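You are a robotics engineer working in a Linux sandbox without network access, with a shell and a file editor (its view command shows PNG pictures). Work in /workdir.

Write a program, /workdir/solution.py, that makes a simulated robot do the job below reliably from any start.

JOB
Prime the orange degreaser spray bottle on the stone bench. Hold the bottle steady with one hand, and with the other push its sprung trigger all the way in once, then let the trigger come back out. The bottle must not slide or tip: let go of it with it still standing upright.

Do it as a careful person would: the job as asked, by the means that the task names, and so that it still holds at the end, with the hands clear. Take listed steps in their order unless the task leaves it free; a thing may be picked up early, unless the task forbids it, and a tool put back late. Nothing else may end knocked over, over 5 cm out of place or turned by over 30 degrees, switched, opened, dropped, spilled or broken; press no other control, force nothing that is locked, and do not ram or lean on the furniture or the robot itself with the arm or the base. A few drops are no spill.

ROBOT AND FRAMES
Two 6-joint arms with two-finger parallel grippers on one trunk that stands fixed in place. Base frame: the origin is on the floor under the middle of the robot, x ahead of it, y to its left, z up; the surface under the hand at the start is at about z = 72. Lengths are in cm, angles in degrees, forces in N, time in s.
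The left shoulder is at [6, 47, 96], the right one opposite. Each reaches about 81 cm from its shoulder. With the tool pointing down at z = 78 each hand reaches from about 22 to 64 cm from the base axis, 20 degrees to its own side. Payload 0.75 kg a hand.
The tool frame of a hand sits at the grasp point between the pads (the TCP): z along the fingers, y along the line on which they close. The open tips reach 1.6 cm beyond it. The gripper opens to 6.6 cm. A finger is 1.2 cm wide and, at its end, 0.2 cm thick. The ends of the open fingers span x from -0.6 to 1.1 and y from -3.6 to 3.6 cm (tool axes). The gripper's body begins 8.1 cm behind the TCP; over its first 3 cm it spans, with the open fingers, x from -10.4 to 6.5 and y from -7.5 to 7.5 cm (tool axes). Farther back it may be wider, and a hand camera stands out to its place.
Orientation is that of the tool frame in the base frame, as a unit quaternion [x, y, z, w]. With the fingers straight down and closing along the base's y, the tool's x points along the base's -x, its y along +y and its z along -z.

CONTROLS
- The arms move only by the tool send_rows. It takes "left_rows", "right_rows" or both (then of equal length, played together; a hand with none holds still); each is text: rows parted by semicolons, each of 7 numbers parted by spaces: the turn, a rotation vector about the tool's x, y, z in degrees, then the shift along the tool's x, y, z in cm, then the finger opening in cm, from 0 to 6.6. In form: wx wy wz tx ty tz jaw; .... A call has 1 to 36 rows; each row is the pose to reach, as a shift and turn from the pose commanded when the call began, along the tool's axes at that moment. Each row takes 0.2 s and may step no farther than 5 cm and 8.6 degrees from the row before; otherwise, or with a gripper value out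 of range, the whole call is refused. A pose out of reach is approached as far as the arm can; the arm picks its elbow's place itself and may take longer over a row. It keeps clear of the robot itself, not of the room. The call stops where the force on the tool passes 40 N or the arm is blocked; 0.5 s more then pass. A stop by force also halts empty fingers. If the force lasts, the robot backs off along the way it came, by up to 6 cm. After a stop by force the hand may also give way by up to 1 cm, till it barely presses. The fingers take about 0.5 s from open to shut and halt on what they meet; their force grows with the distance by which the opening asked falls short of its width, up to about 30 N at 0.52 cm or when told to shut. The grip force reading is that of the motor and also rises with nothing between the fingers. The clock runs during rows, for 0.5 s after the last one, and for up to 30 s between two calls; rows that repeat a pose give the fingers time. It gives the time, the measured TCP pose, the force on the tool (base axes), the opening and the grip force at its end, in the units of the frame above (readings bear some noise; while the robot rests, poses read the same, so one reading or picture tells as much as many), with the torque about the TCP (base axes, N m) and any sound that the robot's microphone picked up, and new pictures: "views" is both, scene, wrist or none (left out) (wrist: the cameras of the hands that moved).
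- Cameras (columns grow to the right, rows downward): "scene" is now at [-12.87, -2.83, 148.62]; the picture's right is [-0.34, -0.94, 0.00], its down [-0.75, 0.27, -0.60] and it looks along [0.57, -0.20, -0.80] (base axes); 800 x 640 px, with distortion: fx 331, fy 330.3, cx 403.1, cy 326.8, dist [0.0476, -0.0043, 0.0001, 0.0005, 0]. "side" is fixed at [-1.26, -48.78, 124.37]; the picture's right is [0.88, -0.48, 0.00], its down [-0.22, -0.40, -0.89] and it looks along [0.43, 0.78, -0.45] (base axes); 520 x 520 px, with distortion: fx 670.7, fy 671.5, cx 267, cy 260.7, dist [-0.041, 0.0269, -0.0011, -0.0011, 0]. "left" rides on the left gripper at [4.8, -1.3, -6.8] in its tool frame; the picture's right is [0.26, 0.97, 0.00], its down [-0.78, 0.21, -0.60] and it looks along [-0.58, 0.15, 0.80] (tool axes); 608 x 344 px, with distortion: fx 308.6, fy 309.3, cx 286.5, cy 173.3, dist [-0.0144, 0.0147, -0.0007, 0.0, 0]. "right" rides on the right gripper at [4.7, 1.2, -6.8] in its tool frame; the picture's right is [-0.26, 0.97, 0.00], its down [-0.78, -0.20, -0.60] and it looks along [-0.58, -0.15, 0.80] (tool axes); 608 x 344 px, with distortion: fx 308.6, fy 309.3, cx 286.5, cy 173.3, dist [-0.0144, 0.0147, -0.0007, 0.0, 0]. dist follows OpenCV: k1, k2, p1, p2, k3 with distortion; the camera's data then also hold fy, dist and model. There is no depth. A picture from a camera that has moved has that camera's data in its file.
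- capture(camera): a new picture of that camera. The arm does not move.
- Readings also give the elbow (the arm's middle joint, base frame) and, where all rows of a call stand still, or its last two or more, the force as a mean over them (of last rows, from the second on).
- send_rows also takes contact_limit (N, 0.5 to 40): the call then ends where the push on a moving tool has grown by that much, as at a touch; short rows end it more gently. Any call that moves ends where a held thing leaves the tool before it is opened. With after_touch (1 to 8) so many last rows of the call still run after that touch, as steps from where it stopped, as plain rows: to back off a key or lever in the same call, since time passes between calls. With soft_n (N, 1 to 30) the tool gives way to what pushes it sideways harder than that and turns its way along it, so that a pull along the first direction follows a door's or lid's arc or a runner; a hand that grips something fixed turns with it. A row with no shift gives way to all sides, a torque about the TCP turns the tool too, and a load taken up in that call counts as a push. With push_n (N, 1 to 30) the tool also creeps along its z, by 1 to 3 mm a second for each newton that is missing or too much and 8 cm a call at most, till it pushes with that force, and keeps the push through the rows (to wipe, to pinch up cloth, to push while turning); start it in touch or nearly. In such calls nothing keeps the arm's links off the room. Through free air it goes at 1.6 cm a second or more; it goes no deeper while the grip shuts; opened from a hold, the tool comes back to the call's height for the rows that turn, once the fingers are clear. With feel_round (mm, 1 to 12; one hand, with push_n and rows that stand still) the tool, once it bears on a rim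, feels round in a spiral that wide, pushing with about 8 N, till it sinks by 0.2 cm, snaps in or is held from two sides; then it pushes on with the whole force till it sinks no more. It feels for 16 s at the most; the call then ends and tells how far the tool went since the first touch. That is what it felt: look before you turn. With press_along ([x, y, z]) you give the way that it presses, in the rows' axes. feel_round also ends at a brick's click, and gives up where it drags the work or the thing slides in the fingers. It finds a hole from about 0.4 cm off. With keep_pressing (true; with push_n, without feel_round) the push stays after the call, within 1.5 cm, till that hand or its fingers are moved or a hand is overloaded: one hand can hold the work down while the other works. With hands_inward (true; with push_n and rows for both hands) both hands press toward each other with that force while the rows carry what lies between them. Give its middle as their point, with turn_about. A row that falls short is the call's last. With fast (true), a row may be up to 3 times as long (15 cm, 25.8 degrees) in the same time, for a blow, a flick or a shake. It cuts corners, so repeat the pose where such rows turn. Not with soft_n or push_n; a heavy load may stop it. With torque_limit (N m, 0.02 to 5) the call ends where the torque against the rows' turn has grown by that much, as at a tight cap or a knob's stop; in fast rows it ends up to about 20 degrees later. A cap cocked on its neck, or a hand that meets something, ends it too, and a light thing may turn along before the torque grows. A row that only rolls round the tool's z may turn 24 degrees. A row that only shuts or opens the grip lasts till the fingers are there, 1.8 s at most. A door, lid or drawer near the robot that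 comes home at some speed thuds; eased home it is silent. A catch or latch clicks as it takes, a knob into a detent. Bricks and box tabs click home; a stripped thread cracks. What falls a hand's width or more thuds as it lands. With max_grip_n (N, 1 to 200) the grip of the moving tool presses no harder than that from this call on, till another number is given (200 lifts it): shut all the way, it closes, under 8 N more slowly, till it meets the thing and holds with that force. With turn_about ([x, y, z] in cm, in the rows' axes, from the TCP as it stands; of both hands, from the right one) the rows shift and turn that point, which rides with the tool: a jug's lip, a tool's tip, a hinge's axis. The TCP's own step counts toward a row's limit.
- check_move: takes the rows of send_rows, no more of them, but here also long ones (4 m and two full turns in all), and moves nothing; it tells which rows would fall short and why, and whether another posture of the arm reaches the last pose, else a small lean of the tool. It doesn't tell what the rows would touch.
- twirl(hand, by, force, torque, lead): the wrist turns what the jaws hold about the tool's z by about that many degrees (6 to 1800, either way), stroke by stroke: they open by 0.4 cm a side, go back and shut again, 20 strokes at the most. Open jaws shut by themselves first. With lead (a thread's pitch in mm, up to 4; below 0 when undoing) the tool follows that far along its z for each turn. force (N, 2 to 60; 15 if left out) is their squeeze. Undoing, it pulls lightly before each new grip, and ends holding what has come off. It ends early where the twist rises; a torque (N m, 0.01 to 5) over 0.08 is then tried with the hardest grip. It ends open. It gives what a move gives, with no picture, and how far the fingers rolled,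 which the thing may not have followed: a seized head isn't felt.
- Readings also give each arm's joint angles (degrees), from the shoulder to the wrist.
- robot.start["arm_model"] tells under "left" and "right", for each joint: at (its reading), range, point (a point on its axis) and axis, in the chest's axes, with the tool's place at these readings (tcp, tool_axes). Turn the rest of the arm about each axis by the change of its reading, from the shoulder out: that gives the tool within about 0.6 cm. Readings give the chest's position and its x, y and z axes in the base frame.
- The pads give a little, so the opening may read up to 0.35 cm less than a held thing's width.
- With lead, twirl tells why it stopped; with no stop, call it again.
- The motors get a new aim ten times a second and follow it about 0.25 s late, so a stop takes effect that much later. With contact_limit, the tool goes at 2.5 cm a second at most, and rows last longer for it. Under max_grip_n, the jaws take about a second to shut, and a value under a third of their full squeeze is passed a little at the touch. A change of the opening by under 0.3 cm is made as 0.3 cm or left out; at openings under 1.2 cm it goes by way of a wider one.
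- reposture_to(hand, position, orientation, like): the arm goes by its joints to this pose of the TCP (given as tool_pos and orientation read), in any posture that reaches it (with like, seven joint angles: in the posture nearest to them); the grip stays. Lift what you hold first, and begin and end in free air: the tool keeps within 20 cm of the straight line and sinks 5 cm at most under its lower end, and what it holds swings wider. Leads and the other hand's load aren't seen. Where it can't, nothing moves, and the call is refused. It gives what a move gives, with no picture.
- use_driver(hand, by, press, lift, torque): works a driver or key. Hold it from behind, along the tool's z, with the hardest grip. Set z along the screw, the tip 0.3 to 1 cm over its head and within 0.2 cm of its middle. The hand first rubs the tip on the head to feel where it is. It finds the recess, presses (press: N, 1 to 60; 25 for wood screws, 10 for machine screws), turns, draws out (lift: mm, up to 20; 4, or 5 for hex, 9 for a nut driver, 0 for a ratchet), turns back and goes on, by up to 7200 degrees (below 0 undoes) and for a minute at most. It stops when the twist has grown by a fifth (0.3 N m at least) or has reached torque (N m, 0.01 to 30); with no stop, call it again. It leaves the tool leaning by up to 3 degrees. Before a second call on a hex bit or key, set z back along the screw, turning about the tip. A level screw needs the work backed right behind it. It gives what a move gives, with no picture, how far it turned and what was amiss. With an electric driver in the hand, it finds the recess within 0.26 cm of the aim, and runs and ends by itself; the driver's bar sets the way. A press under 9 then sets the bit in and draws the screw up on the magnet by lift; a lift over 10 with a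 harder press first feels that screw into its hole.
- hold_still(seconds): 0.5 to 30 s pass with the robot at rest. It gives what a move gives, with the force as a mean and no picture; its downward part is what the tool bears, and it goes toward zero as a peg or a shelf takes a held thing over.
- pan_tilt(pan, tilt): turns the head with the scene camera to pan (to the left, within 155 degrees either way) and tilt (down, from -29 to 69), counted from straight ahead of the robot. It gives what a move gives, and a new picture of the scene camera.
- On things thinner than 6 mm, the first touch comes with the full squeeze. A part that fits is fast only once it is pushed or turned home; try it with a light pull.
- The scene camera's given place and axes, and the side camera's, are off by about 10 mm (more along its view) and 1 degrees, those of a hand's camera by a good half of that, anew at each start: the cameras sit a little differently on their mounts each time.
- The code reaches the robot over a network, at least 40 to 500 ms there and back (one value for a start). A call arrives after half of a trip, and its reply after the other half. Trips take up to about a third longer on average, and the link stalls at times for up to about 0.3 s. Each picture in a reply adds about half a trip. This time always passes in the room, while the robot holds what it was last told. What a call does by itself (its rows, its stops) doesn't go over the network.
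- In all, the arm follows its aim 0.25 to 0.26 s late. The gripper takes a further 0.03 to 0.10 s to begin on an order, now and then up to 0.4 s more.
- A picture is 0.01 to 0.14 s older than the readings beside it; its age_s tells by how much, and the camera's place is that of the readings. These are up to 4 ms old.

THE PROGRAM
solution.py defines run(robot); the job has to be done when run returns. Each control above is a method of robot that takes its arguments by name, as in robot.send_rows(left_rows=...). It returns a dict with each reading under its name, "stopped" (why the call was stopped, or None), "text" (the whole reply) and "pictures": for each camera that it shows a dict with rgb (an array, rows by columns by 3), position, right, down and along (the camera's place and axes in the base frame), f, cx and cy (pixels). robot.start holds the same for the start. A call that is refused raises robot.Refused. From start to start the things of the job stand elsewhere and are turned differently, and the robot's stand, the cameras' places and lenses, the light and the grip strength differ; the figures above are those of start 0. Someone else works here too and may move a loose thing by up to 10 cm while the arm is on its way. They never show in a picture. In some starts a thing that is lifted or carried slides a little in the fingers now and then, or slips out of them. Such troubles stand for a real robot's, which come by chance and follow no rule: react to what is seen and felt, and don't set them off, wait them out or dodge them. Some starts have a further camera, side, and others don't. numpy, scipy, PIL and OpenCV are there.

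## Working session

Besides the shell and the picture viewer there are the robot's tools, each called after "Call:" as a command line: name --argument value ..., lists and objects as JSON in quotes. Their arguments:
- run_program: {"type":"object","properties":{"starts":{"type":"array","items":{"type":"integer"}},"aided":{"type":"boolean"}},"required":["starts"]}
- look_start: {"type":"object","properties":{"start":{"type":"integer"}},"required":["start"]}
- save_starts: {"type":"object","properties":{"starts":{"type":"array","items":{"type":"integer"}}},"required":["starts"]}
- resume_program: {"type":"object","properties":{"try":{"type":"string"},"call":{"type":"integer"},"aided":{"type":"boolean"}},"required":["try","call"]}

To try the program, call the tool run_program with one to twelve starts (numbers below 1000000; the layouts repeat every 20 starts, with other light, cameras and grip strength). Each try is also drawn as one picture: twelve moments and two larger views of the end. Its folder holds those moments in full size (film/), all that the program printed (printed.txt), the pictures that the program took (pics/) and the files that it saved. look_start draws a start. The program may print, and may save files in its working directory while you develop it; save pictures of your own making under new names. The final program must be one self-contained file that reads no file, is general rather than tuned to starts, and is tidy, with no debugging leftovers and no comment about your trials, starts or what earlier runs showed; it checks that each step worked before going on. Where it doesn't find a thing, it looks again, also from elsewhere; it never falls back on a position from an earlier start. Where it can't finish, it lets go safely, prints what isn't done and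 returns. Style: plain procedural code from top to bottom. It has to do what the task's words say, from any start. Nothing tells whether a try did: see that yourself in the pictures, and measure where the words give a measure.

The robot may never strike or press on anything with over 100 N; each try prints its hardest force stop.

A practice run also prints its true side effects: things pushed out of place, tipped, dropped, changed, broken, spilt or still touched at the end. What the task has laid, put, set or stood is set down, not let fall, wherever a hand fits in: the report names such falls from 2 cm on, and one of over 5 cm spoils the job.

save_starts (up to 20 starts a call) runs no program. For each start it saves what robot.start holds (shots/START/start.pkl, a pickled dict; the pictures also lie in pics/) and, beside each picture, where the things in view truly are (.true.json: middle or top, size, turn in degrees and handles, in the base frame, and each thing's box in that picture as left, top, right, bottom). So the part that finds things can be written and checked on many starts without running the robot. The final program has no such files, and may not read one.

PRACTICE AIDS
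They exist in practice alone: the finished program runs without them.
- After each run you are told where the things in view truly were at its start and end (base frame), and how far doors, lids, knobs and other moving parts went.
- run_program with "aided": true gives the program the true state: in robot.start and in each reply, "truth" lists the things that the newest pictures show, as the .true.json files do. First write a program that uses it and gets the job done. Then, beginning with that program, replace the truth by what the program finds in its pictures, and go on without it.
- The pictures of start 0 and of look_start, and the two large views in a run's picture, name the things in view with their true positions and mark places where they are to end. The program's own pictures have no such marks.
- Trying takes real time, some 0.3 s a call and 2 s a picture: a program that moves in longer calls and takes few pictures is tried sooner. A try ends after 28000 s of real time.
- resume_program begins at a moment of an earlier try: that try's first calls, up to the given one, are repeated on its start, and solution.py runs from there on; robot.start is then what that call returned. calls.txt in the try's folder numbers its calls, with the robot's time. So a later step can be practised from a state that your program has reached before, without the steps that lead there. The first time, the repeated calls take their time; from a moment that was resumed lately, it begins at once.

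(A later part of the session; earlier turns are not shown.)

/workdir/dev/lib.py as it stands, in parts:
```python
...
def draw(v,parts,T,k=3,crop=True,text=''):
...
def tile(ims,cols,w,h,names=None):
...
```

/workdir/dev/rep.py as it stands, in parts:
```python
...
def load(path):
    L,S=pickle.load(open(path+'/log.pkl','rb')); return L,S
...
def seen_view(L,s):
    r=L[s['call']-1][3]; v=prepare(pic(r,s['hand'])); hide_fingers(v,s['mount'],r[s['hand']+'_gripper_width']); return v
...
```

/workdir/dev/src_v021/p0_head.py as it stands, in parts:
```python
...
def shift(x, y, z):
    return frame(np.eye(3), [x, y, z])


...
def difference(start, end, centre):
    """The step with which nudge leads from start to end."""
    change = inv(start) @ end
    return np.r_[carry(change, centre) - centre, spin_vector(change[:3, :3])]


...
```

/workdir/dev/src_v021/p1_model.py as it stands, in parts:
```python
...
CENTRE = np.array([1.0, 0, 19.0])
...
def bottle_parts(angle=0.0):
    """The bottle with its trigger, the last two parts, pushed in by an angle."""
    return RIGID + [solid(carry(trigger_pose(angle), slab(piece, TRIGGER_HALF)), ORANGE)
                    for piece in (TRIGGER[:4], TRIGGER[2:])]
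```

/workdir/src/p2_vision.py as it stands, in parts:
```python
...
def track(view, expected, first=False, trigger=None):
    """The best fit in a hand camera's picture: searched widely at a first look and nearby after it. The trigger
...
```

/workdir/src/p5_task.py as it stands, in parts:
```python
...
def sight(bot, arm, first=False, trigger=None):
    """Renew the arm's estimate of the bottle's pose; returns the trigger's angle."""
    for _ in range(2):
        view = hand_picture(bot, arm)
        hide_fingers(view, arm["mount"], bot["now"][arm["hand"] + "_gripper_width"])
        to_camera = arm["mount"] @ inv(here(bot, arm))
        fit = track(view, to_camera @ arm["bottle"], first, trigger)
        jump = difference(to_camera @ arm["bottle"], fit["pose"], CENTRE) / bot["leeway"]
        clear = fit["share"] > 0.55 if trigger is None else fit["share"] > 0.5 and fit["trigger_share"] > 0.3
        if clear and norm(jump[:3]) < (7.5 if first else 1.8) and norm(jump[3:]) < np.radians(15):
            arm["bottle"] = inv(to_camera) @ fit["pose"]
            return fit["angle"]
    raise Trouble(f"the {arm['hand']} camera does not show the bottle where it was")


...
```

Call:
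run_program --starts '[13010,13031,13052,13073,13094,13115,13136,13157,13178,13199]' --aided false

```text
start 13010: the program ran to its end; ended at 136 s after 88 calls; force stops 0; side effects: none; picture: runs/024_start13010/film.png
truly, at the start (base frame, cm): degreaser spray middle [36.4, 0.7, 83.2], turned 38.0 degrees; degreaser spray trigger middle [34.0, -1.2, 90.0], turned to -0.0 degrees (shut 0.0, open 20.0); pliers middle [56.7, -1.8, 72.8], turned 160.0 degrees; small ring spanner middle [59.9, 1.7, 72.4], turned 157.0 degrees; cover bolt middle [50.0, 30.4, 72.4], turned -26.0 degrees; long ring spanner middle [62.7, 3.2, 72.4], turned 156.0 degrees; flat screwdriver middle [59.8, 11.0, 73.1], turned -24.0 degrees; bent holding rod middle [58.9, 25.6, 72.3], turned -152.0 degrees; cover bolt middle [52.1, 37.4, 72.4], turned 51.0 degrees; flywheel nut middle [57.5, 33.5, 72.5], turned -70.0 degrees; puller bolt middle [70.5, 22.5, 77.9], turned to 0.0 degrees (shut 0.0, open 1440.0)
truly, at the end (base frame, cm): degreaser spray middle [36.3, 0.6, 83.2], turned 39.0 degrees; degreaser spray trigger middle [33.9, -1.3, 90.0], turned to -0.0 degrees (shut 0.0, open 20.0); cover bolt middle [50.0, 30.4, 72.4], turned -26.0 degrees; cover bolt middle [52.1, 37.4, 72.4], turned 51.0 degrees
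truly, parts that move: degreaser spray trigger turns from 0 (shut) to 20 (open) degrees: -0 at the start, -0 to 20 on the way, -0 at the end; puller bolt turns from 0 (shut) to 1440 (open) degrees: 0 at the start, 0 to 0 on the way, 0 at the end; puller spindle slides from 0 (shut) to 6 (open) mm: 0 at the start, 0 to 0 on the way, 0 at the end
Primed. The bottle stands upright, 0.0 cm from where it was found.

start 13031: the program ran to its end; ended at 154 s after 87 calls; force stops 0; side effects: none; picture: runs/024_start13031/film.png
truly, at the start (base frame, cm): degreaser spray middle [35.0, 16.6, 83.2], turned -8.0 degrees; degreaser spray trigger middle [31.9, 17.0, 90.0], turned to -0.0 degrees (shut 0.0, open 20.0); pliers middle [56.7, -1.8, 72.8], turned 160.0 degrees; cover bolt middle [52.1, 37.4, 72.4], turned 51.0 degrees; cover bolt middle [50.0, 30.4, 72.4], turned -26.0 degrees; small ring spanner middle [59.9, 1.7, 72.4], turned 157.0 degrees; flat screwdriver middle [59.8, 11.0, 73.1], turned -24.0 degrees; flywheel nut middle [57.5, 33.5, 72.5], turned -70.0 degrees; cover bolt middle [50.6, 63.9, 72.4], turned -9.0 degrees; long ring spanner middle [62.7, 3.2, 72.4], turned 156.0 degrees; magneto cover middle [66.0, 49.3, 74.6], turned -104.0 degrees; cover bolt middle [55.0, 66.8, 72.4], turned -49.0 degrees; bent holding rod middle [58.9, 25.6, 72.3], turned -152.0 degrees
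truly, at the end (base frame, cm): degreaser spray middle [35.1, 16.7, 83.2], turned -7.0 degrees; degreaser spray trigger middle [32.0, 17.1, 90.0], turned to -0.0 degrees (shut 0.0, open 20.0); cover bolt middle [50.0, 30.4, 72.4], turned -26.0 degrees; cover bolt middle [52.1, 37.4, 72.4], turned 51.0 degrees
truly, parts that move: degreaser spray trigger turns from 0 (shut) to 20 (open) degrees: -0 at the start, -0 to 20 on the way, -0 at the end; puller bolt turns from 0 (shut) to 1440 (open) degrees: 0 at the start, 0 to 0 on the way, 0 at the end; puller spindle slides from 0 (shut) to 6 (open) mm: 0 at the start, 0 to 0 on the way, 0 at the end
Primed. The bottle stands upright, 0.2 cm from where it was found.

start 13052: the program ran to its end; ended at 138 s after 84 calls; force stops 0; side effects: none; picture: runs/024_start13052/film.png
truly, at the start (base frame, cm): degreaser spray middle [35.2, 5.7, 83.2], turned -42.0 degrees; degreaser spray trigger middle [32.9, 7.7, 90.0], turned to -0.0 degrees (shut 0.0, open 20.0); cover bolt middle [50.0, 25.4, 72.4], turned -26.0 degrees; cover bolt middle [52.0, 32.4, 72.4], turned 51.0 degrees; flywheel nut middle [57.5, 28.5, 72.5], turned -70.0 degrees; bent holding rod middle [58.9, 20.6, 72.3], turned -152.0 degrees; flat screwdriver middle [59.8, 6.0, 73.1], turned -24.0 degrees; puller bolt middle [70.5, 17.5, 77.9], turned to 0.0 degrees (shut 0.0, open 1440.0); puller spindle middle [70.5, 17.5, 75.6], slid to 0.0 (shut 0.0, open 0.6); flywheel puller middle [70.5, 17.5, 74.0], turned -90.0 degrees; small ring spanner middle [59.9, -3.2, 72.4], turned 157.0 degrees; pliers middle [56.7, -6.8, 72.8], turned 160.0 degrees; long ring spanner middle [62.7, -1.8, 72.4], turned 156.0 degrees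; magneto cover middle [66.0, 44.3, 74.6], turned -104.0 degrees; short t-spanner middle [68.2, 11.4, 73.0], turned -117.0 degrees
truly, at the end (base frame, cm): degreaser spray middle [35.1, 5.6, 83.2], turned -42.0 degrees; degreaser spray trigger middle [32.8, 7.6, 90.0], turned to -0.0 degrees (shut 0.0, open 20.0); cover bolt middle [52.0, 32.4, 72.4], turned 51.0 degrees; cover bolt middle [50.0, 25.4, 72.4], turned -26.0 degrees
truly, parts that move: degreaser spray trigger turns from 0 (shut) to 20 (open) degrees: -0 at the start, -0 to 20 on the way, -0 at the end; puller bolt turns from 0 (shut) to 1440 (open) degrees: 0 at the start, 0 to 0 on the way, 0 at the end; puller spindle slides from 0 (shut) to 6 (open) mm: 0 at the start, 0 to 0 on the way, 0 at the end
Primed. The bottle stands upright, 0.2 cm from where it was found.

start 13073: the program ran to its end; ended at 146 s after 79 calls; force stops 0; side effects: none; picture: runs/024_start13073/film.png
truly, at the start (base frame, cm): degreaser spray middle [39.9, -3.9, 83.2], turned -167.0 degrees; degreaser spray trigger middle [42.9, -3.2, 90.0], turned to -0.0 degrees (shut 0.0, open 20.0); cover bolt middle [50.0, 25.4, 72.4], turned -26.0 degrees; flat screwdriver middle [59.8, 6.0, 73.1], turned -24.0 degrees; bent holding rod middle [58.9, 20.6, 72.3], turned -152.0 degrees; cover bolt middle [52.0, 32.4, 72.4], turned 51.0 degrees; flywheel nut middle [57.5, 28.5, 72.5], turned -70.0 degrees; small ring spanner middle [59.8, -3.3, 72.4], turned 157.0 degrees; pliers middle [56.7, -6.8, 72.8], turned 160.0 degrees; puller bolt middle [70.5, 17.5, 77.9], turned to 0.0 degrees (shut 0.0, open 1440.0); long ring spanner middle [62.7, -1.8, 72.4], turned 156.0 degrees; puller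 spindle middle [70.5, 17.5, 75.6], slid to 0.0 (shut 0.0, open 0.6); flywheel puller middle [70.5, 17.5, 74.0], turned -90.0 degrees; short t-spanner middle [68.2, 11.4, 73.0], turned -117.0 degrees; long t-spanner middle [67.5, 9.1, 72.7], turned -115.0 degrees; magneto cover middle [66.0, 44.3, 74.6], turned -104.0 degrees
truly, at the end (base frame, cm): degreaser spray middle [39.8, -3.9, 83.2], turned -168.0 degrees; degreaser spray trigger middle [42.8, -3.3, 90.0], turned to -0.0 degrees (shut 0.0, open 20.0); cover bolt middle [52.0, 32.4, 72.4], turned 51.0 degrees; cover bolt middle [50.0, 25.4, 72.4], turned -26.0 degrees
truly, parts that move: degreaser spray trigger turns from 0 (shut) to 20 (open) degrees: -0 at the start, -0 to 20 on the way, -0 at the end; puller bolt turns from 0 (shut) to 1440 (open) degrees: 0 at the start, 0 to 0 on the way, 0 at the end; puller spindle slides from 0 (shut) to 6 (open) mm: 0 at the start, 0 to 0 on the way, 0 at the end
Primed. The bottle stands upright, 0.1 cm from where it was found.

start 13094: the program ran to its end; ended at 147 s after 84 calls; force stops 0; side effects: none; picture: runs/024_start13094/film.png
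truly, at the start (base frame, cm): degreaser spray middle [35.6, -7.6, 83.2], turned -22.0 degrees; degreaser spray trigger middle [32.8, -6.4, 90.0], turned to -0.0 degrees (shut 0.0, open 20.0); flat screwdriver middle [59.8, 6.0, 73.1], turned -24.0 degrees; pliers middle [56.7, -6.8, 72.8], turned 160.0 degrees; small ring spanner middle [59.8, -3.3, 72.4], turned 157.0 degrees; cover bolt middle [50.0, 25.4, 72.4], turned -26.0 degrees; long ring spanner middle [62.7, -1.8, 72.4], turned 156.0 degrees; bent holding rod middle [58.9, 20.6, 72.3], turned -152.0 degrees; cover bolt middle [52.0, 32.4, 72.4], turned 51.0 degrees; flywheel nut middle [57.5, 28.5, 72.5], turned -70.0 degrees; puller bolt middle [70.5, 17.5, 77.9], turned to 0.0 degrees (shut 0.0, open 1440.0); short t-spanner middle [68.2, 11.4, 73.0], turned -117.0 degrees; long t-spanner middle [67.5, 9.1, 72.7], turned -115.0 degrees; puller spindle middle [70.5, 17.5, 75.6], slid to 0.0 (shut 0.0, open 0.6)
truly, at the end (base frame, cm): degreaser spray middle [35.6, -7.7, 83.2], turned -22.0 degrees; degreaser spray trigger middle [32.8, -6.5, 90.0], turned to -0.0 degrees (shut 0.0, open 20.0); cover bolt middle [52.0, 32.4, 72.4], turned 51.0 degrees; cover bolt middle [50.0, 25.4, 72.4], turned -26.0 degrees
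truly, parts that move: degreaser spray trigger turns from 0 (shut) to 20 (open) degrees: -0 at the start, -0 to 20 on the way, -0 at the end; puller bolt turns from 0 (shut) to 1440 (open) degrees: 0 at the start, 0 to 0 on the way, 0 at the end; puller spindle slides from 0 (shut) to 6 (open) mm: 0 at the start, 0 to 0 on the way, 0 at the end
Primed. The bottle stands upright, 0.2 cm from where it was found.

start 13115: the program ran to its end; ended at 142 s after 96 calls; force stops 0; side effects: none; picture: runs/024_start13115/film.png
truly, at the start (base frame, cm): degreaser spray middle [36.9, -9.5, 83.2], turned 107.0 degrees; degreaser spray trigger middle [37.8, -12.4, 90.0], turned to -0.0 degrees (shut 0.0, open 20.0); flat screwdriver middle [59.8, 6.0, 73.1], turned -24.0 degrees; pliers middle [56.7, -6.8, 72.8], turned 160.0 degrees; small ring spanner middle [59.9, -3.2, 72.4], turned 157.0 degrees; cover bolt middle [50.0, 25.4, 72.4], turned -26.0 degrees; long ring spanner middle [62.7, -1.8, 72.4], turned 156.0 degrees; bent holding rod middle [58.9, 20.6, 72.3], turned -152.0 degrees; flywheel nut middle [57.5, 28.5, 72.5], turned -70.0 degrees; cover bolt middle [52.0, 32.4, 72.4], turned 51.0 degrees; puller bolt middle [70.5, 17.5, 77.9], turned to 0.0 degrees (shut 0.0, open 1440.0); short t-spanner middle [68.2, 11.4, 73.0], turned -117.0 degrees; long t-spanner middle [67.5, 9.2, 72.7], turned -115.0 degrees; puller spindle middle [70.5, 17.5, 75.6], slid to 0.0 (shut 0.0, open 0.6)
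truly, at the end (base frame, cm): degreaser spray middle [36.7, -9.4, 83.2], turned 107.0 degrees; degreaser spray trigger middle [37.6, -12.3, 90.0], turned to -0.0 degrees (shut 0.0, open 20.0); cover bolt middle [52.0, 32.4, 72.4], turned 51.0 degrees; cover bolt middle [50.0, 25.4, 72.4], turned -26.0 degrees
truly, parts that move: degreaser spray trigger turns from 0 (shut) to 20 (open) degrees: -0 at the start, -0 to 20 on the way, -0 at the end; puller bolt turns from 0 (shut) to 1440 (open) degrees: 0 at the start, 0 to 0 on the way, 0 at the end; puller spindle slides from 0 (shut) to 6 (open) mm: 0 at the start, 0 to 0 on the way, 0 at the end
Primed. The bottle stands upright, 0.2 cm from where it was found.

start 13136: the program ran to its end; ended at 165 s after 87 calls; force stops 0; side effects: none; picture: runs/024_start13136/film.png
truly, at the start (base frame, cm): degreaser spray middle [33.2, -15.2, 83.2], turned -78.0 degrees; degreaser spray trigger middle [32.6, -12.2, 90.0], turned to -0.0 degrees (shut 0.0, open 20.0); flat screwdriver middle [54.8, 1.0, 73.1], turned -24.0 degrees; pliers middle [51.7, -11.8, 72.8], turned 160.0 degrees; small ring spanner middle [54.9, -8.2, 72.4], turned 157.0 degrees; cover bolt middle [45.0, 20.4, 72.4], turned -26.0 degrees; long ring spanner middle [57.7, -6.8, 72.4], turned 156.0 degrees; bent holding rod middle [53.9, 15.6, 72.3], turned -152.0 degrees; cover bolt middle [47.0, 27.4, 72.4], turned 51.0 degrees; flywheel nut middle [52.5, 23.5, 72.5], turned -70.0 degrees; puller bolt middle [65.5, 12.5, 77.9], turned to 0.0 degrees (shut 0.0, open 1440.0); short t-spanner middle [63.2, 6.4, 73.0], turned -117.0 degrees; long t-spanner middle [62.5, 4.2, 72.7], turned -115.0 degrees
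truly, at the end (base frame, cm): degreaser spray middle [33.2, -15.3, 83.2], turned -78.0 degrees; degreaser spray trigger middle [32.6, -12.3, 90.0], turned to -0.0 degrees (shut 0.0, open 20.0); cover bolt middle [45.6, 53.9, 72.4], turned -9.0 degrees; cover bolt middle [47.0, 27.4, 72.4], turned 51.0 degrees; cover bolt middle [45.0, 20.4, 72.4], turned -26.0 degrees; cover bolt middle [50.0, 56.8, 72.4], turned -49.0 degrees
truly, parts that move: degreaser spray trigger turns from 0 (shut) to 20 (open) degrees: -0 at the start, -0 to 20 on the way, -0 at the end; puller bolt turns from 0 (shut) to 1440 (open) degrees: 0 at the start, 0 to 0 on the way, 0 at the end; puller spindle slides from 0 (shut) to 6 (open) mm: 0 at the start, 0 to 0 on the way, 0 at the end
Primed. The bottle stands upright, 0.1 cm from where it was found.

start 13157: the program ran to its end; ended at 174 s after 103 calls; force stops 0; side effects: none; picture: runs/024_start13157/film.png
truly, at the start (base frame, cm): degreaser spray middle [40.9, 6.3, 83.2], turned 15.0 degrees; degreaser spray trigger middle [37.9, 5.5, 90.0], turned to -0.0 degrees (shut 0.0, open 20.0); cover bolt middle [55.0, 30.4, 72.4], turned -26.0 degrees; pliers middle [61.7, -1.8, 72.8], turned 160.0 degrees; cover bolt middle [57.1, 37.4, 72.4], turned 51.0 degrees; small ring spanner middle [64.9, 1.7, 72.4], turned 157.0 degrees; flat screwdriver middle [64.8, 11.0, 73.1], turned -24.0 degrees; flywheel nut middle [62.5, 33.5, 72.5], turned -70.0 degrees; bent holding rod middle [63.9, 25.6, 72.3], turned -152.0 degrees; long ring spanner middle [67.7, 3.2, 72.4], turned 156.0 degrees
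truly, at the end (base frame, cm): degreaser spray middle [40.9, 6.3, 83.2], turned 16.0 degrees; degreaser spray trigger middle [38.0, 5.5, 90.0], turned to -0.0 degrees (shut 0.0, open 20.0)
truly, parts that move: degreaser spray trigger turns from 0 (shut) to 20 (open) degrees: -0 at the start, -0 to 20 on the way, -0 at the end; puller bolt turns from 0 (shut) to 1440 (open) degrees: 0 at the start, 0 to 0 on the way, 0 at the end; puller spindle slides from 0 (shut) to 6 (open) mm: 0 at the start, 0 to 0 on the way, 0 at the end
Primed. The bottle stands upright, 0.1 cm from where it was found.

start 13178: the program ran to its end; ended at 140 s after 80 calls; force stops 0; side effects: none; picture: runs/024_start13178/film.png
truly, at the start (base frame, cm): degreaser spray middle [34.5, -3.0, 83.2], turned 43.0 degrees; degreaser spray trigger middle [32.3, -5.1, 90.0], turned to -0.0 degrees (shut 0.0, open 20.0); pliers middle [56.7, -11.8, 72.8], turned 160.0 degrees; cover bolt middle [50.0, 20.4, 72.4], turned -26.0 degrees; small ring spanner middle [59.8, -8.3, 72.4], turned 157.0 degrees; long ring spanner middle [62.7, -6.8, 72.4], turned 156.0 degrees; cover bolt middle [52.0, 27.4, 72.4], turned 51.0 degrees; flat screwdriver middle [59.8, 1.0, 73.1], turned -24.0 degrees; bent holding rod middle [58.9, 15.6, 72.3], turned -152.0 degrees; flywheel nut middle [57.5, 23.5, 72.5], turned -70.0 degrees; puller bolt middle [70.5, 12.5, 77.9], turned to 0.0 degrees (shut 0.0, open 1440.0)
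truly, at the end (base frame, cm): degreaser spray middle [34.5, -2.9, 83.2], turned 44.0 degrees; degreaser spray trigger middle [32.3, -5.1, 90.0], turned to -0.0 degrees (shut 0.0, open 20.0); cover bolt middle [50.6, 53.9, 72.4], turned -9.0 degrees; cover bolt middle [52.0, 27.4, 72.4], turned 51.0 degrees
truly, parts that move: degreaser spray trigger turns from 0 (shut) to 20 (open) degrees: -0 at the start, -0 to 20 on the way, -0 at the end; puller bolt turns from 0 (shut) to 1440 (open) degrees: 0 at the start, 0 to 0 on the way, 0 at the end; puller spindle slides from 0 (shut) to 6 (open) mm: 0 at the start, 0 to 0 on the way, 0 at the end
Primed. The bottle stands upright, 0.1 cm from where it was found.

start 13199: the program ran to its end; ended at 139 s after 95 calls; force stops 0; side effects: none; picture: runs/024_start13199/film.png
truly, at the start (base frame, cm): degreaser spray middle [41.2, 10.8, 83.2], turned 118.0 degrees; degreaser spray trigger middle [42.6, 8.1, 90.0], turned to -0.0 degrees (shut 0.0, open 20.0); cover bolt middle [50.0, 25.4, 72.4], turned -26.0 degrees; cover bolt middle [52.0, 32.4, 72.4], turned 51.0 degrees; pliers middle [56.7, -6.8, 72.8], turned 160.0 degrees; flywheel nut middle [57.5, 28.5, 72.5], turned -70.0 degrees; small ring spanner middle [59.8, -3.3, 72.4], turned 157.0 degrees; flat screwdriver middle [59.8, 6.0, 73.1], turned -24.0 degrees; bent holding rod middle [58.9, 20.6, 72.3], turned -152.0 degrees; long ring spanner middle [62.7, -1.8, 72.4], turned 156.0 degrees; magneto cover middle [66.0, 44.3, 74.6], turned -104.0 degrees; puller bolt middle [70.5, 17.5, 77.9], turned to 0.0 degrees (shut 0.0, open 1440.0); puller spindle middle [70.5, 17.5, 75.6], slid to 0.0 (shut 0.0, open 0.6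); cover bolt middle [50.6, 58.9, 72.4], turned -9.0 degrees; flywheel puller middle [70.5, 17.5, 74.0], turned -90.0 degrees; long t-spanner middle [67.5, 9.1, 72.7], turned -115.0 degrees
truly, at the end (base frame, cm): degreaser spray middle [41.0, 11.0, 83.2], turned 117.0 degrees; degreaser spray trigger middle [42.4, 8.3, 90.0], turned to -0.0 degrees (shut 0.0, open 20.0); cover bolt middle [52.0, 32.4, 72.4], turned 51.0 degrees; cover bolt middle [50.0, 25.4, 72.4], turned -26.0 degrees
truly, parts that move: degreaser spray trigger turns from 0 (shut) to 20 (open) degrees: -0 at the start, -0 to 20 on the way, -0 at the end; puller bolt turns from 0 (shut) to 1440 (open) degrees: 0 at the start, 0 to 0 on the way, 0 at the end; puller spindle slides from 0 (shut) to 6 (open) mm: 0 at the start, 0 to 0 on the way, 0 at the end
Primed. The bottle stands upright, 0.3 cm from where it was found.
```

```bash
cd /workdir/dev && cat > t51.py <<'E'
from rep import *
ims=[];nm=[]
for n in ('023_start14003','023_start12063'):
    L,S=load('/workdir/runs/'+n); P=[s for s in S if s['extra'] is not None]; print(n,np.array([s['share'] for s in P]))
    s=min(P,key=lambda s:s['share']); v=seen_view(L,s); ims.append(draw(v,bottle_parts(s['extra'][0]),s['pose'],3,True)); nm.append(n+' %.2f'%s['share'])
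    # what a wrong expectation scores
    q=[]
    for d in ([3,0,0],[0,3,0],[-3,0,0],[0,-3,0],[2,2,0],[0,0,3]):
        f=track(v,s['pose']@shift(*d),False,s['extra'][0]); q.append((f['share'],norm(difference(s['pose'],f['pose'],CENTRE)[:3])))
    print(' wrong guesses (share, error cm):',np.array(q).tolist().__repr__()[:0],np.array(q).T)
cv2.imwrite('/workdir/tmp/a.png',tile(ims,2,600,1000,nm))
E
python t51.py
```

```text
023_start14003 [0.69 0.68 0.69 0.69 0.68 0.74 0.73 0.72 0.72 0.73 0.74 0.72 0.57]
 wrong guesses (share, error cm):  [[0.09 0.05 0.25 0.11 0.06 0.26]
 [2.98 2.78 2.82 2.26 2.15 2.61]]
023_start12063 [0.72 0.7  0.71 0.69 0.68 0.67 0.67 0.64 0.65 0.64 0.65 0.64 0.63 0.58]
 wrong guesses (share, error cm):  [[0.09 0.05 0.24 0.03 0.07 0.29]
 [2.97 3.15 2.71 3.04 3.05 2.33]]
```

View /workdir/tmp/a.png

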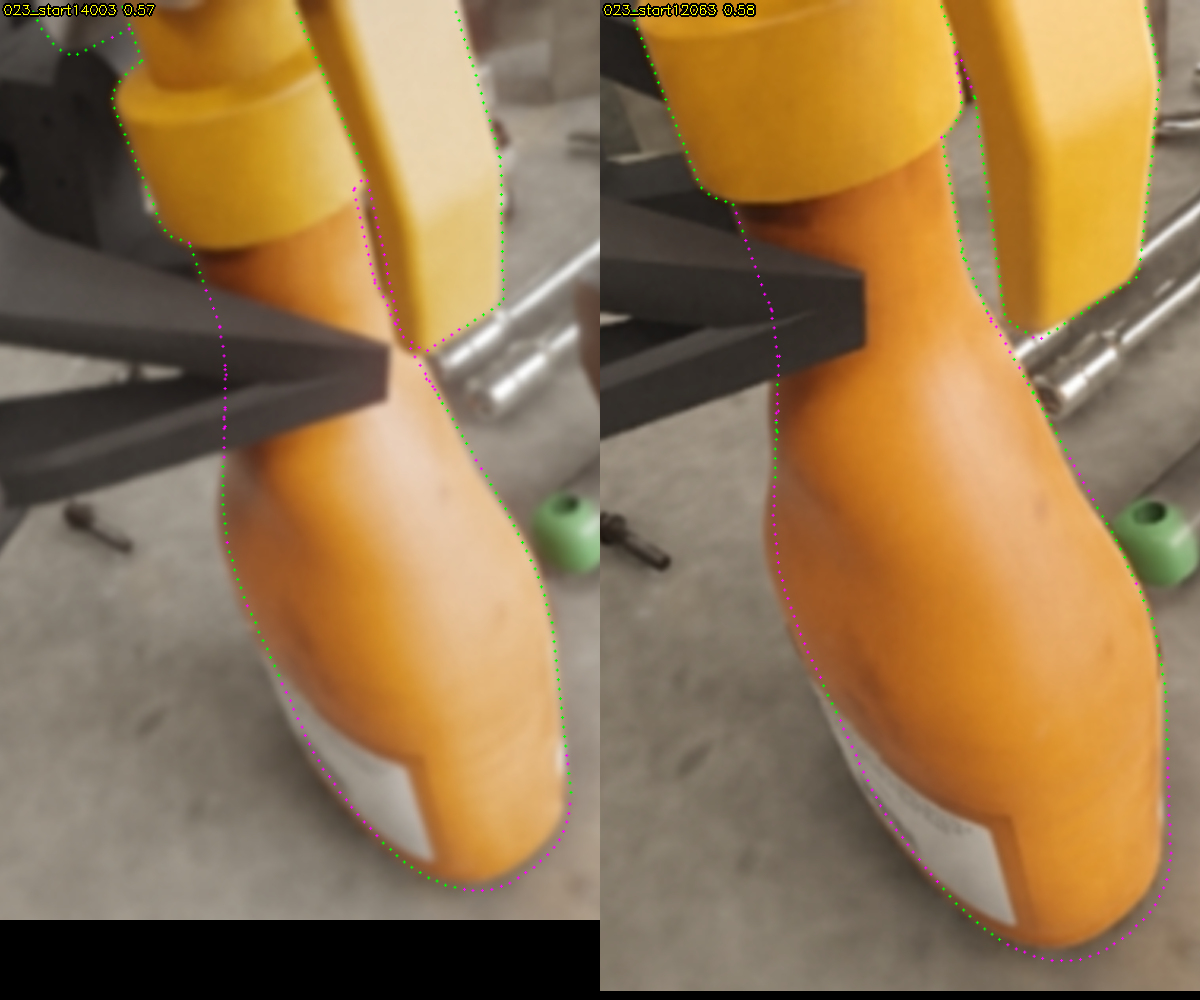

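```bash
cd /workdir && cp solution.py dev/final_024.py && sed -i 's/fit\["share"\] > 0.5 and fit\["trigger_share"\] > 0.3/fit["share"] > 0.4 and fit["trigger_share"] > 0.3/' src/p5_task.py && cat src/p*.py > solution.py && diff dev/final_024.py solution.py; md5sum solution.py
```

```text
720c720
<         clear = fit["share"] > 0.55 if trigger is None else fit["share"] > 0.5 and fit["trigger_share"] > 0.3
---
>         clear = fit["share"] > 0.55 if trigger is None else fit["share"] > 0.4 and fit["trigger_share"] > 0.3
7db8a4b269a976498870a5f4064df52c  solution.py
```

Call:
run_program --starts '[21010,21031,21052,21073,21094,21115,21136,21157,21178,21199]' --aided false

```text
start 21010: the program ran to its end; ended at 136 s after 84 calls; force stops 0; side effects: none; picture: runs/025_start21010/film.png
truly, at the start (base frame, cm): degreaser spray middle [36.4, 0.7, 83.2], turned 38.0 degrees; degreaser spray trigger middle [34.0, -1.2, 90.0], turned to -0.0 degrees (shut 0.0, open 20.0); pliers middle [56.7, -1.8, 72.8], turned 160.0 degrees; small ring spanner middle [59.9, 1.7, 72.4], turned 157.0 degrees; long ring spanner middle [62.7, 3.2, 72.4], turned 156.0 degrees; flat screwdriver middle [59.8, 11.0, 73.1], turned -24.0 degrees; cover bolt middle [50.0, 30.4, 72.4], turned -26.0 degrees; bent holding rod middle [58.9, 25.6, 72.3], turned -152.0 degrees; cover bolt middle [52.1, 37.4, 72.4], turned 51.0 degrees; flywheel nut middle [57.5, 33.5, 72.5], turned -70.0 degrees; long t-spanner middle [67.5, 14.1, 72.7], turned -115.0 degrees; puller bolt middle [70.5, 22.5, 77.9], turned to 0.0 degrees (shut 0.0, open 1440.0)
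truly, at the end (base frame, cm): degreaser spray middle [36.4, 0.7, 83.2], turned 38.0 degrees; degreaser spray trigger middle [34.0, -1.2, 90.0], turned to -0.0 degrees (shut 0.0, open 20.0); cover bolt middle [50.0, 30.4, 72.4], turned -26.0 degrees; cover bolt middle [52.1, 37.4, 72.4], turned 51.0 degrees
truly, parts that move: degreaser spray trigger turns from 0 (shut) to 20 (open) degrees: -0 at the start, -0 to 20 on the way, -0 at the end; puller bolt turns from 0 (shut) to 1440 (open) degrees: 0 at the start, 0 to 0 on the way, 0 at the end; puller spindle slides from 0 (shut) to 6 (open) mm: 0 at the start, 0 to 0 on the way, 0 at the end
Primed. The bottle stands upright, 0.1 cm from where it was found.

start 21031: the program ran to its end; ended at 147 s after 83 calls; force stops 0; side effects: none; picture: runs/025_start21031/film.png
truly, at the start (base frame, cm): degreaser spray middle [35.0, 16.6, 83.2], turned -8.0 degrees; degreaser spray trigger middle [31.9, 17.0, 90.0], turned to -0.0 degrees (shut 0.0, open 20.0); cover bolt middle [52.1, 37.4, 72.4], turned 51.0 degrees; cover bolt middle [50.0, 30.4, 72.4], turned -26.0 degrees; cover bolt middle [50.6, 63.9, 72.4], turned -9.0 degrees; flywheel nut middle [57.5, 33.5, 72.5], turned -70.0 degrees; pliers middle [56.7, -1.8, 72.8], turned 160.0 degrees; magneto cover middle [66.0, 49.3, 74.6], turned -104.0 degrees; cover bolt middle [55.0, 66.8, 72.4], turned -49.0 degrees; flat screwdriver middle [59.8, 11.0, 73.1], turned -24.0 degrees; small ring spanner middle [59.9, 1.7, 72.4], turned 157.0 degrees; bent holding rod middle [58.9, 25.6, 72.3], turned -152.0 degrees; long ring spanner middle [62.7, 3.2, 72.4], turned 156.0 degrees; puller bolt middle [70.5, 22.5, 77.9], turned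 to 0.0 degrees (shut 0.0, open 1440.0); timing plug middle [70.0, 65.0, 72.8], turned -50.0 degrees
truly, at the end (base frame, cm): degreaser spray middle [34.9, 16.8, 83.2], turned -6.0 degrees; degreaser spray trigger middle [31.9, 17.2, 90.0], turned to -0.0 degrees (shut 0.0, open 20.0); cover bolt middle [50.0, 30.4, 72.4], turned -26.0 degrees; cover bolt middle [52.1, 37.4, 72.4], turned 51.0 degrees
truly, parts that move: degreaser spray trigger turns from 0 (shut) to 20 (open) degrees: -0 at the start, -0 to 20 on the way, -0 at the end; puller bolt turns from 0 (shut) to 1440 (open) degrees: 0 at the start, 0 to 0 on the way, 0 at the end; puller spindle slides from 0 (shut) to 6 (open) mm: 0 at the start, 0 to 0 on the way, 0 at the end
Primed. The bottle stands upright, 0.3 cm from where it was found.

start 21052: the program ran to its end; ended at 143 s after 86 calls; force stops 0; side effects: none; picture: runs/025_start21052/film.png
truly, at the start (base frame, cm): degreaser spray middle [35.2, 5.7, 83.2], turned -42.0 degrees; degreaser spray trigger middle [32.9, 7.7, 90.0], turned to -0.0 degrees (shut 0.0, open 20.0); cover bolt middle [52.0, 32.4, 72.4], turned 51.0 degrees; cover bolt middle [50.0, 25.4, 72.4], turned -26.0 degrees; pliers middle [56.7, -6.8, 72.8], turned 160.0 degrees; flywheel nut middle [57.5, 28.5, 72.5], turned -70.0 degrees; small ring spanner middle [59.8, -3.3, 72.4], turned 157.0 degrees; bent holding rod middle [58.9, 20.6, 72.3], turned -152.0 degrees; long ring spanner middle [62.7, -1.8, 72.4], turned 156.0 degrees; flat screwdriver middle [59.8, 6.0, 73.1], turned -24.0 degrees; magneto cover middle [66.0, 44.3, 74.6], turned -104.0 degrees; cover bolt middle [50.6, 58.9, 72.4], turned -9.0 degrees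; puller bolt middle [70.5, 17.5, 77.9], turned to 0.0 degrees (shut 0.0, open 1440.0); flywheel puller middle [70.5, 17.5, 74.0], turned -90.0 degrees; cover bolt middle [55.0, 61.8, 72.4], turned -49.0 degrees; cover bolt middle [74.4, 32.1, 72.4], turned 91.0 degrees
truly, at the end (base frame, cm): degreaser spray middle [35.2, 5.6, 83.2], turned -42.0 degrees; degreaser spray trigger middle [32.9, 7.7, 90.0], turned to -0.0 degrees (shut 0.0, open 20.0); cover bolt middle [52.0, 32.4, 72.4], turned 51.0 degrees; cover bolt middle [50.0, 25.4, 72.4], turned -26.0 degrees
truly, parts that move: degreaser spray trigger turns from 0 (shut) to 20 (open) degrees: -0 at the start, -0 to 20 on the way, -0 at the end; puller bolt turns from 0 (shut) to 1440 (open) degrees: 0 at the start, 0 to 0 on the way, 0 at the end; puller spindle slides from 0 (shut) to 6 (open) mm: 0 at the start, 0 to 0 on the way, 0 at the end
Primed. The bottle stands upright, 0.0 cm from where it was found.

start 21073: the program ran to its end; ended at 123 s after 82 calls; force stops 0; side effects: none; picture: runs/025_start21073/film.png
truly, at the start (base frame, cm): degreaser spray middle [39.9, -3.9, 83.2], turned -167.0 degrees; degreaser spray trigger middle [42.9, -3.2, 90.0], turned to -0.0 degrees (shut 0.0, open 20.0); cover bolt middle [50.0, 25.4, 72.4], turned -26.0 degrees; flat screwdriver middle [59.8, 6.0, 73.1], turned -24.0 degrees; bent holding rod middle [58.9, 20.6, 72.3], turned -152.0 degrees; cover bolt middle [52.0, 32.4, 72.4], turned 51.0 degrees; flywheel nut middle [57.5, 28.5, 72.5], turned -70.0 degrees; small ring spanner middle [59.9, -3.2, 72.4], turned 157.0 degrees; pliers middle [56.7, -6.8, 72.8], turned 160.0 degrees; puller bolt middle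 [70.5, 17.5, 77.9], turned to 0.0 degrees (shut 0.0, open 1440.0); long ring spanner middle [62.7, -1.8, 72.4], turned 156.0 degrees; puller spindle middle [70.5, 17.5, 75.6], slid to 0.0 (shut 0.0, open 0.6); flywheel puller middle [70.5, 17.5, 74.0], turned -90.0 degrees; short t-spanner middle [68.2, 11.4, 73.0], turned -117.0 degrees; long t-spanner middle [67.5, 9.2, 72.7], turned -115.0 degrees; magneto cover middle [66.0, 44.3, 74.6], turned -104.0 degrees
truly, at the end (base frame, cm): degreaser spray middle [39.8, -4.0, 83.2], turned -168.0 degrees; degreaser spray trigger middle [42.8, -3.4, 90.0], turned to -0.0 degrees (shut 0.0, open 20.0); cover bolt middle [52.0, 32.4, 72.4], turned 51.0 degrees; cover bolt middle [50.0, 25.4, 72.4], turned -26.0 degrees
truly, parts that move: degreaser spray trigger turns from 0 (shut) to 20 (open) degrees: -0 at the start, -0 to 20 on the way, -0 at the end; puller bolt turns from 0 (shut) to 1440 (open) degrees: 0 at the start, 0 to 0 on the way, 0 at the end; puller spindle slides from 0 (shut) to 6 (open) mm: 0 at the start, 0 to 0 on the way, 0 at the end
Primed. The bottle stands upright, 0.1 cm from where it was found.

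start 21094: the program ran to its end; ended at 148 s after 93 calls; force stops 0; side effects: none; picture: runs/025_start21094/film.png
truly, at the start (base frame, cm): degreaser spray middle [35.6, -7.6, 83.2], turned -22.0 degrees; degreaser spray trigger middle [32.8, -6.4, 90.0], turned to -0.0 degrees (shut 0.0, open 20.0); flat screwdriver middle [59.8, 6.0, 73.1], turned -24.0 degrees; cover bolt middle [50.0, 25.4, 72.4], turned -26.0 degrees; pliers middle [56.7, -6.8, 72.8], turned 160.0 degrees; small ring spanner middle [59.9, -3.2, 72.4], turned 157.0 degrees; long ring spanner middle [62.7, -1.8, 72.4], turned 156.0 degrees; bent holding rod middle [58.9, 20.6, 72.3], turned -152.0 degrees; cover bolt middle [52.0, 32.4, 72.4], turned 51.0 degrees; flywheel nut middle [57.5, 28.5, 72.5], turned -70.0 degrees; puller bolt middle [70.5, 17.5, 77.9], turned to 0.0 degrees (shut 0.0, open 1440.0); short t-spanner middle [68.2, 11.4, 73.0], turned -117.0 degrees; puller spindle middle [70.5, 17.5, 75.6], slid to 0.0 (shut 0.0, open 0.6)
truly, at the end (base frame, cm): degreaser spray middle [35.6, -7.8, 83.2], turned -22.0 degrees; degreaser spray trigger middle [32.7, -6.7, 90.0], turned to -0.0 degrees (shut 0.0, open 20.0); cover bolt middle [52.0, 32.4, 72.4], turned 51.0 degrees; cover bolt middle [50.0, 25.4, 72.4], turned -26.0 degrees
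truly, parts that move: degreaser spray trigger turns from 0 (shut) to 20 (open) degrees: -0 at the start, -0 to 20 on the way, -0 at the end; puller bolt turns from 0 (shut) to 1440 (open) degrees: 0 at the start, 0 to 0 on the way, 0 at the end; puller spindle slides from 0 (shut) to 6 (open) mm: 0 at the start, 0 to 0 on the way, 0 at the end
Primed. The bottle stands upright, 0.2 cm from where it was found.

start 21115: the program ran to its end; ended at 166 s after 97 calls; force stops 0; side effects: none; picture: runs/025_start21115/film.png
truly, at the start (base frame, cm): degreaser spray middle [36.9, -9.5, 83.2], turned 107.0 degrees; degreaser spray trigger middle [37.8, -12.4, 90.0], turned to -0.0 degrees (shut 0.0, open 20.0); flat screwdriver middle [59.8, 6.0, 73.1], turned -24.0 degrees; cover bolt middle [50.0, 25.4, 72.4], turned -26.0 degrees; pliers middle [56.7, -6.8, 72.8], turned 160.0 degrees; small ring spanner middle [59.9, -3.2, 72.4], turned 157.0 degrees; long ring spanner middle [62.7, -1.8, 72.4], turned 156.0 degrees; bent holding rod middle [58.9, 20.6, 72.3], turned -152.0 degrees; cover bolt middle [52.0, 32.4, 72.4], turned 51.0 degrees; flywheel nut middle [57.5, 28.5, 72.5], turned -70.0 degrees; puller bolt middle [70.5, 17.5, 77.9], turned to 0.0 degrees (shut 0.0, open 1440.0); short t-spanner middle [68.2, 11.4, 73.0], turned -117.0 degrees; puller spindle middle [70.5, 17.5, 75.6], slid to 0.0 (shut 0.0, open 0.6); long t-spanner middle [67.5, 9.2, 72.7], turned -115.0 degrees; flywheel puller middle [70.5, 17.5, 74.0], turned -90.0 degrees
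truly, at the end (base frame, cm): degreaser spray middle [36.8, -9.3, 83.2], turned 107.0 degrees; degreaser spray trigger middle [37.7, -12.3, 90.0], turned to -0.0 degrees (shut 0.0, open 20.0); cover bolt middle [52.0, 32.4, 72.4], turned 51.0 degrees; cover bolt middle [50.0, 25.4, 72.4], turned -26.0 degrees
truly, parts that move: degreaser spray trigger turns from 0 (shut) to 20 (open) degrees: -0 at the start, -0 to 20 on the way, -0 at the end; puller bolt turns from 0 (shut) to 1440 (open) degrees: 0 at the start, 0 to 0 on the way, 0 at the end; puller spindle slides from 0 (shut) to 6 (open) mm: 0 at the start, 0 to 0 on the way, 0 at the end
Primed. The bottle stands upright, 0.2 cm from where it was found.

start 21136: the program ran to its end; ended at 132 s after 84 calls; force stops 0; side effects: none; picture: runs/025_start21136/film.png
truly, at the start (base frame, cm): degreaser spray middle [33.2, -15.2, 83.2], turned -78.0 degrees; degreaser spray trigger middle [32.6, -12.2, 90.0], turned to -0.0 degrees (shut 0.0, open 20.0); pliers middle [51.7, -11.8, 72.8], turned 160.0 degrees; flat screwdriver middle [54.8, 1.0, 73.1], turned -24.0 degrees; small ring spanner middle [54.8, -8.3, 72.4], turned 157.0 degrees; long ring spanner middle [57.7, -6.8, 72.4], turned 156.0 degrees; cover bolt middle [45.0, 20.4, 72.4], turned -26.0 degrees; bent holding rod middle [53.9, 15.6, 72.3], turned -152.0 degrees; cover bolt middle [47.0, 27.4, 72.4], turned 51.0 degrees; flywheel nut middle [52.5, 23.5, 72.5], turned -70.0 degrees; short t-spanner middle [63.2, 6.4, 73.0], turned -117.0 degrees; long t-spanner middle [62.5, 4.1, 72.7], turned -115.0 degrees; puller bolt middle [65.5, 12.5, 77.9], turned to 0.0 degrees (shut 0.0, open 1440.0); puller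 spindle middle [65.5, 12.5, 75.6], slid to 0.0 (shut 0.0, open 0.6)
truly, at the end (base frame, cm): degreaser spray middle [33.3, -15.2, 83.2], turned -77.0 degrees; degreaser spray trigger middle [32.7, -12.2, 90.0], turned to -0.0 degrees (shut 0.0, open 20.0); cover bolt middle [45.6, 53.9, 72.4], turned -9.0 degrees; cover bolt middle [47.0, 27.4, 72.4], turned 51.0 degrees; cover bolt middle [45.0, 20.4, 72.4], turned -26.0 degrees; cover bolt middle [50.0, 56.8, 72.4], turned -49.0 degrees
truly, parts that move: degreaser spray trigger turns from 0 (shut) to 20 (open) degrees: -0 at the start, -0 to 20 on the way, -0 at the end; puller bolt turns from 0 (shut) to 1440 (open) degrees: 0 at the start, 0 to 0 on the way, 0 at the end; puller spindle slides from 0 (shut) to 6 (open) mm: 0 at the start, 0 to 0 on the way, 0 at the end
Primed. The bottle stands upright, 0.0 cm from where it was found.

start 21157: the program ran to its end; ended at 160 s after 90 calls; force stops 0; side effects: none; picture: runs/025_start21157/film.png
truly, at the start (base frame, cm): degreaser spray middle [40.9, 6.3, 83.2], turned 15.0 degrees; degreaser spray trigger middle [37.9, 5.5, 90.0], turned to -0.0 degrees (shut 0.0, open 20.0); cover bolt middle [55.0, 30.4, 72.4], turned -26.0 degrees; cover bolt middle [57.0, 37.4, 72.4], turned 51.0 degrees; flywheel nut middle [62.5, 33.5, 72.5], turned -70.0 degrees; pliers middle [61.7, -1.8, 72.8], turned 160.0 degrees; bent holding rod middle [63.9, 25.6, 72.3], turned -152.0 degrees; flat screwdriver middle [64.8, 11.0, 73.1], turned -24.0 degrees; small ring spanner middle [64.9, 1.8, 72.4], turned 157.0 degrees
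truly, at the end (base frame, cm): degreaser spray middle [40.7, 6.2, 83.2], turned 16.0 degrees; degreaser spray trigger middle [37.8, 5.4, 90.0], turned to -0.0 degrees (shut 0.0, open 20.0)
truly, parts that move: degreaser spray trigger turns from 0 (shut) to 20 (open) degrees: -0 at the start, -0 to 20 on the way, -0 at the end; puller bolt turns from 0 (shut) to 1440 (open) degrees: 0 at the start, 0 to 0 on the way, 0 at the end; puller spindle slides from 0 (shut) to 6 (open) mm: 0 at the start, 0 to 0 on the way, 0 at the end
Primed. The bottle stands upright, 0.1 cm from where it was found.

start 21178: the program ran to its end; ended at 161 s after 86 calls; force stops 0; side effects: none; picture: runs/025_start21178/film.png
truly, at the start (base frame, cm): degreaser spray middle [34.5, -3.0, 83.2], turned 43.0 degrees; degreaser spray trigger middle [32.3, -5.1, 90.0], turned to -0.0 degrees (shut 0.0, open 20.0); cover bolt middle [50.0, 20.4, 72.4], turned -26.0 degrees; cover bolt middle [52.0, 27.4, 72.4], turned 51.0 degrees; flywheel nut middle [57.5, 23.5, 72.5], turned -70.0 degrees; bent holding rod middle [58.9, 15.6, 72.3], turned -152.0 degrees; flat screwdriver middle [59.8, 1.0, 73.1], turned -24.0 degrees; puller bolt middle [70.5, 12.5, 77.9], turned to 0.0 degrees (shut 0.0, open 1440.0); pliers middle [56.7, -11.8, 72.8], turned 160.0 degrees; puller spindle middle [70.5, 12.5, 75.6], slid to 0.0 (shut 0.0, open 0.6); flywheel puller middle [70.5, 12.5, 74.0], turned -90.0 degrees; small ring spanner middle [59.8, -8.3, 72.4], turned 157.0 degrees; short t-spanner middle [68.2, 6.4, 73.0], turned -117.0 degrees; long ring spanner middle [62.7, -6.8, 72.4], turned 156.0 degrees; magneto cover middle [66.0, 39.3, 74.6], turned -104.0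 degrees; long t-spanner middle [67.5, 4.1, 72.7], turned -115.0 degrees
truly, at the end (base frame, cm): degreaser spray middle [34.4, -2.9, 83.2], turned 43.0 degrees; degreaser spray trigger middle [32.2, -5.0, 90.0], turned to -0.0 degrees (shut 0.0, open 20.0); cover bolt middle [50.6, 53.9, 72.4], turned -9.0 degrees; cover bolt middle [52.0, 27.4, 72.4], turned 51.0 degrees
truly, parts that move: degreaser spray trigger turns from 0 (shut) to 20 (open) degrees: -0 at the start, -0 to 20 on the way, -0 at the end; puller bolt turns from 0 (shut) to 1440 (open) degrees: 0 at the start, 0 to 0 on the way, 0 at the end; puller spindle slides from 0 (shut) to 6 (open) mm: 0 at the start, 0 to 0 on the way, 0 at the end
Primed. The bottle stands upright, 0.2 cm from where it was found.

start 21199: the program ran to its end; ended at 142 s after 94 calls; force stops 0; side effects: none; picture: runs/025_start21199/film.png
truly, at the start (base frame, cm): degreaser spray middle [41.2, 10.8, 83.2], turned 118.0 degrees; degreaser spray trigger middle [42.6, 8.1, 90.0], turned to -0.0 degrees (shut 0.0, open 20.0); cover bolt middle [50.0, 25.4, 72.4], turned -26.0 degrees; cover bolt middle [52.0, 32.4, 72.4], turned 51.0 degrees; flywheel nut middle [57.5, 28.5, 72.5], turned -70.0 degrees; bent holding rod middle [58.9, 20.6, 72.3], turned -152.0 degrees; pliers middle [56.7, -6.8, 72.8], turned 160.0 degrees; small ring spanner middle [59.9, -3.2, 72.4], turned 157.0 degrees; flat screwdriver middle [59.8, 6.0, 73.1], turned -24.0 degrees; magneto cover middle [66.0, 44.3, 74.6], turned -104.0 degrees; long ring spanner middle [62.7, -1.8, 72.4], turned 156.0 degrees; puller bolt middle [70.5, 17.5, 77.9], turned to 0.0 degrees (shut 0.0, open 1440.0);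 cover bolt middle [50.6, 58.9, 72.4], turned -9.0 degrees; puller spindle middle [70.5, 17.5, 75.6], slid to 0.0 (shut 0.0, open 0.6); flywheel puller middle [70.5, 17.5, 74.0], turned -90.0 degrees; short t-spanner middle [68.2, 11.4, 73.0], turned -117.0 degrees
truly, at the end (base frame, cm): degreaser spray middle [41.2, 11.0, 83.2], turned 118.0 degrees; degreaser spray trigger middle [42.6, 8.2, 90.0], turned to -0.0 degrees (shut 0.0, open 20.0); cover bolt middle [52.0, 32.4, 72.4], turned 51.0 degrees; cover bolt middle [50.0, 25.4, 72.4], turned -26.0 degrees
truly, parts that move: degreaser spray trigger turns from 0 (shut) to 20 (open) degrees: -0 at the start, -0 to 20 on the way, -0 at the end; puller bolt turns from 0 (shut) to 1440 (open) degrees: 0 at the start, 0 to 0 on the way, 0 at the end; puller spindle slides from 0 (shut) to 6 (open) mm: 0 at the start, 0 to 0 on the way, 0 at the end
Primed. The bottle stands upright, 0.1 cm from where it was found.
```

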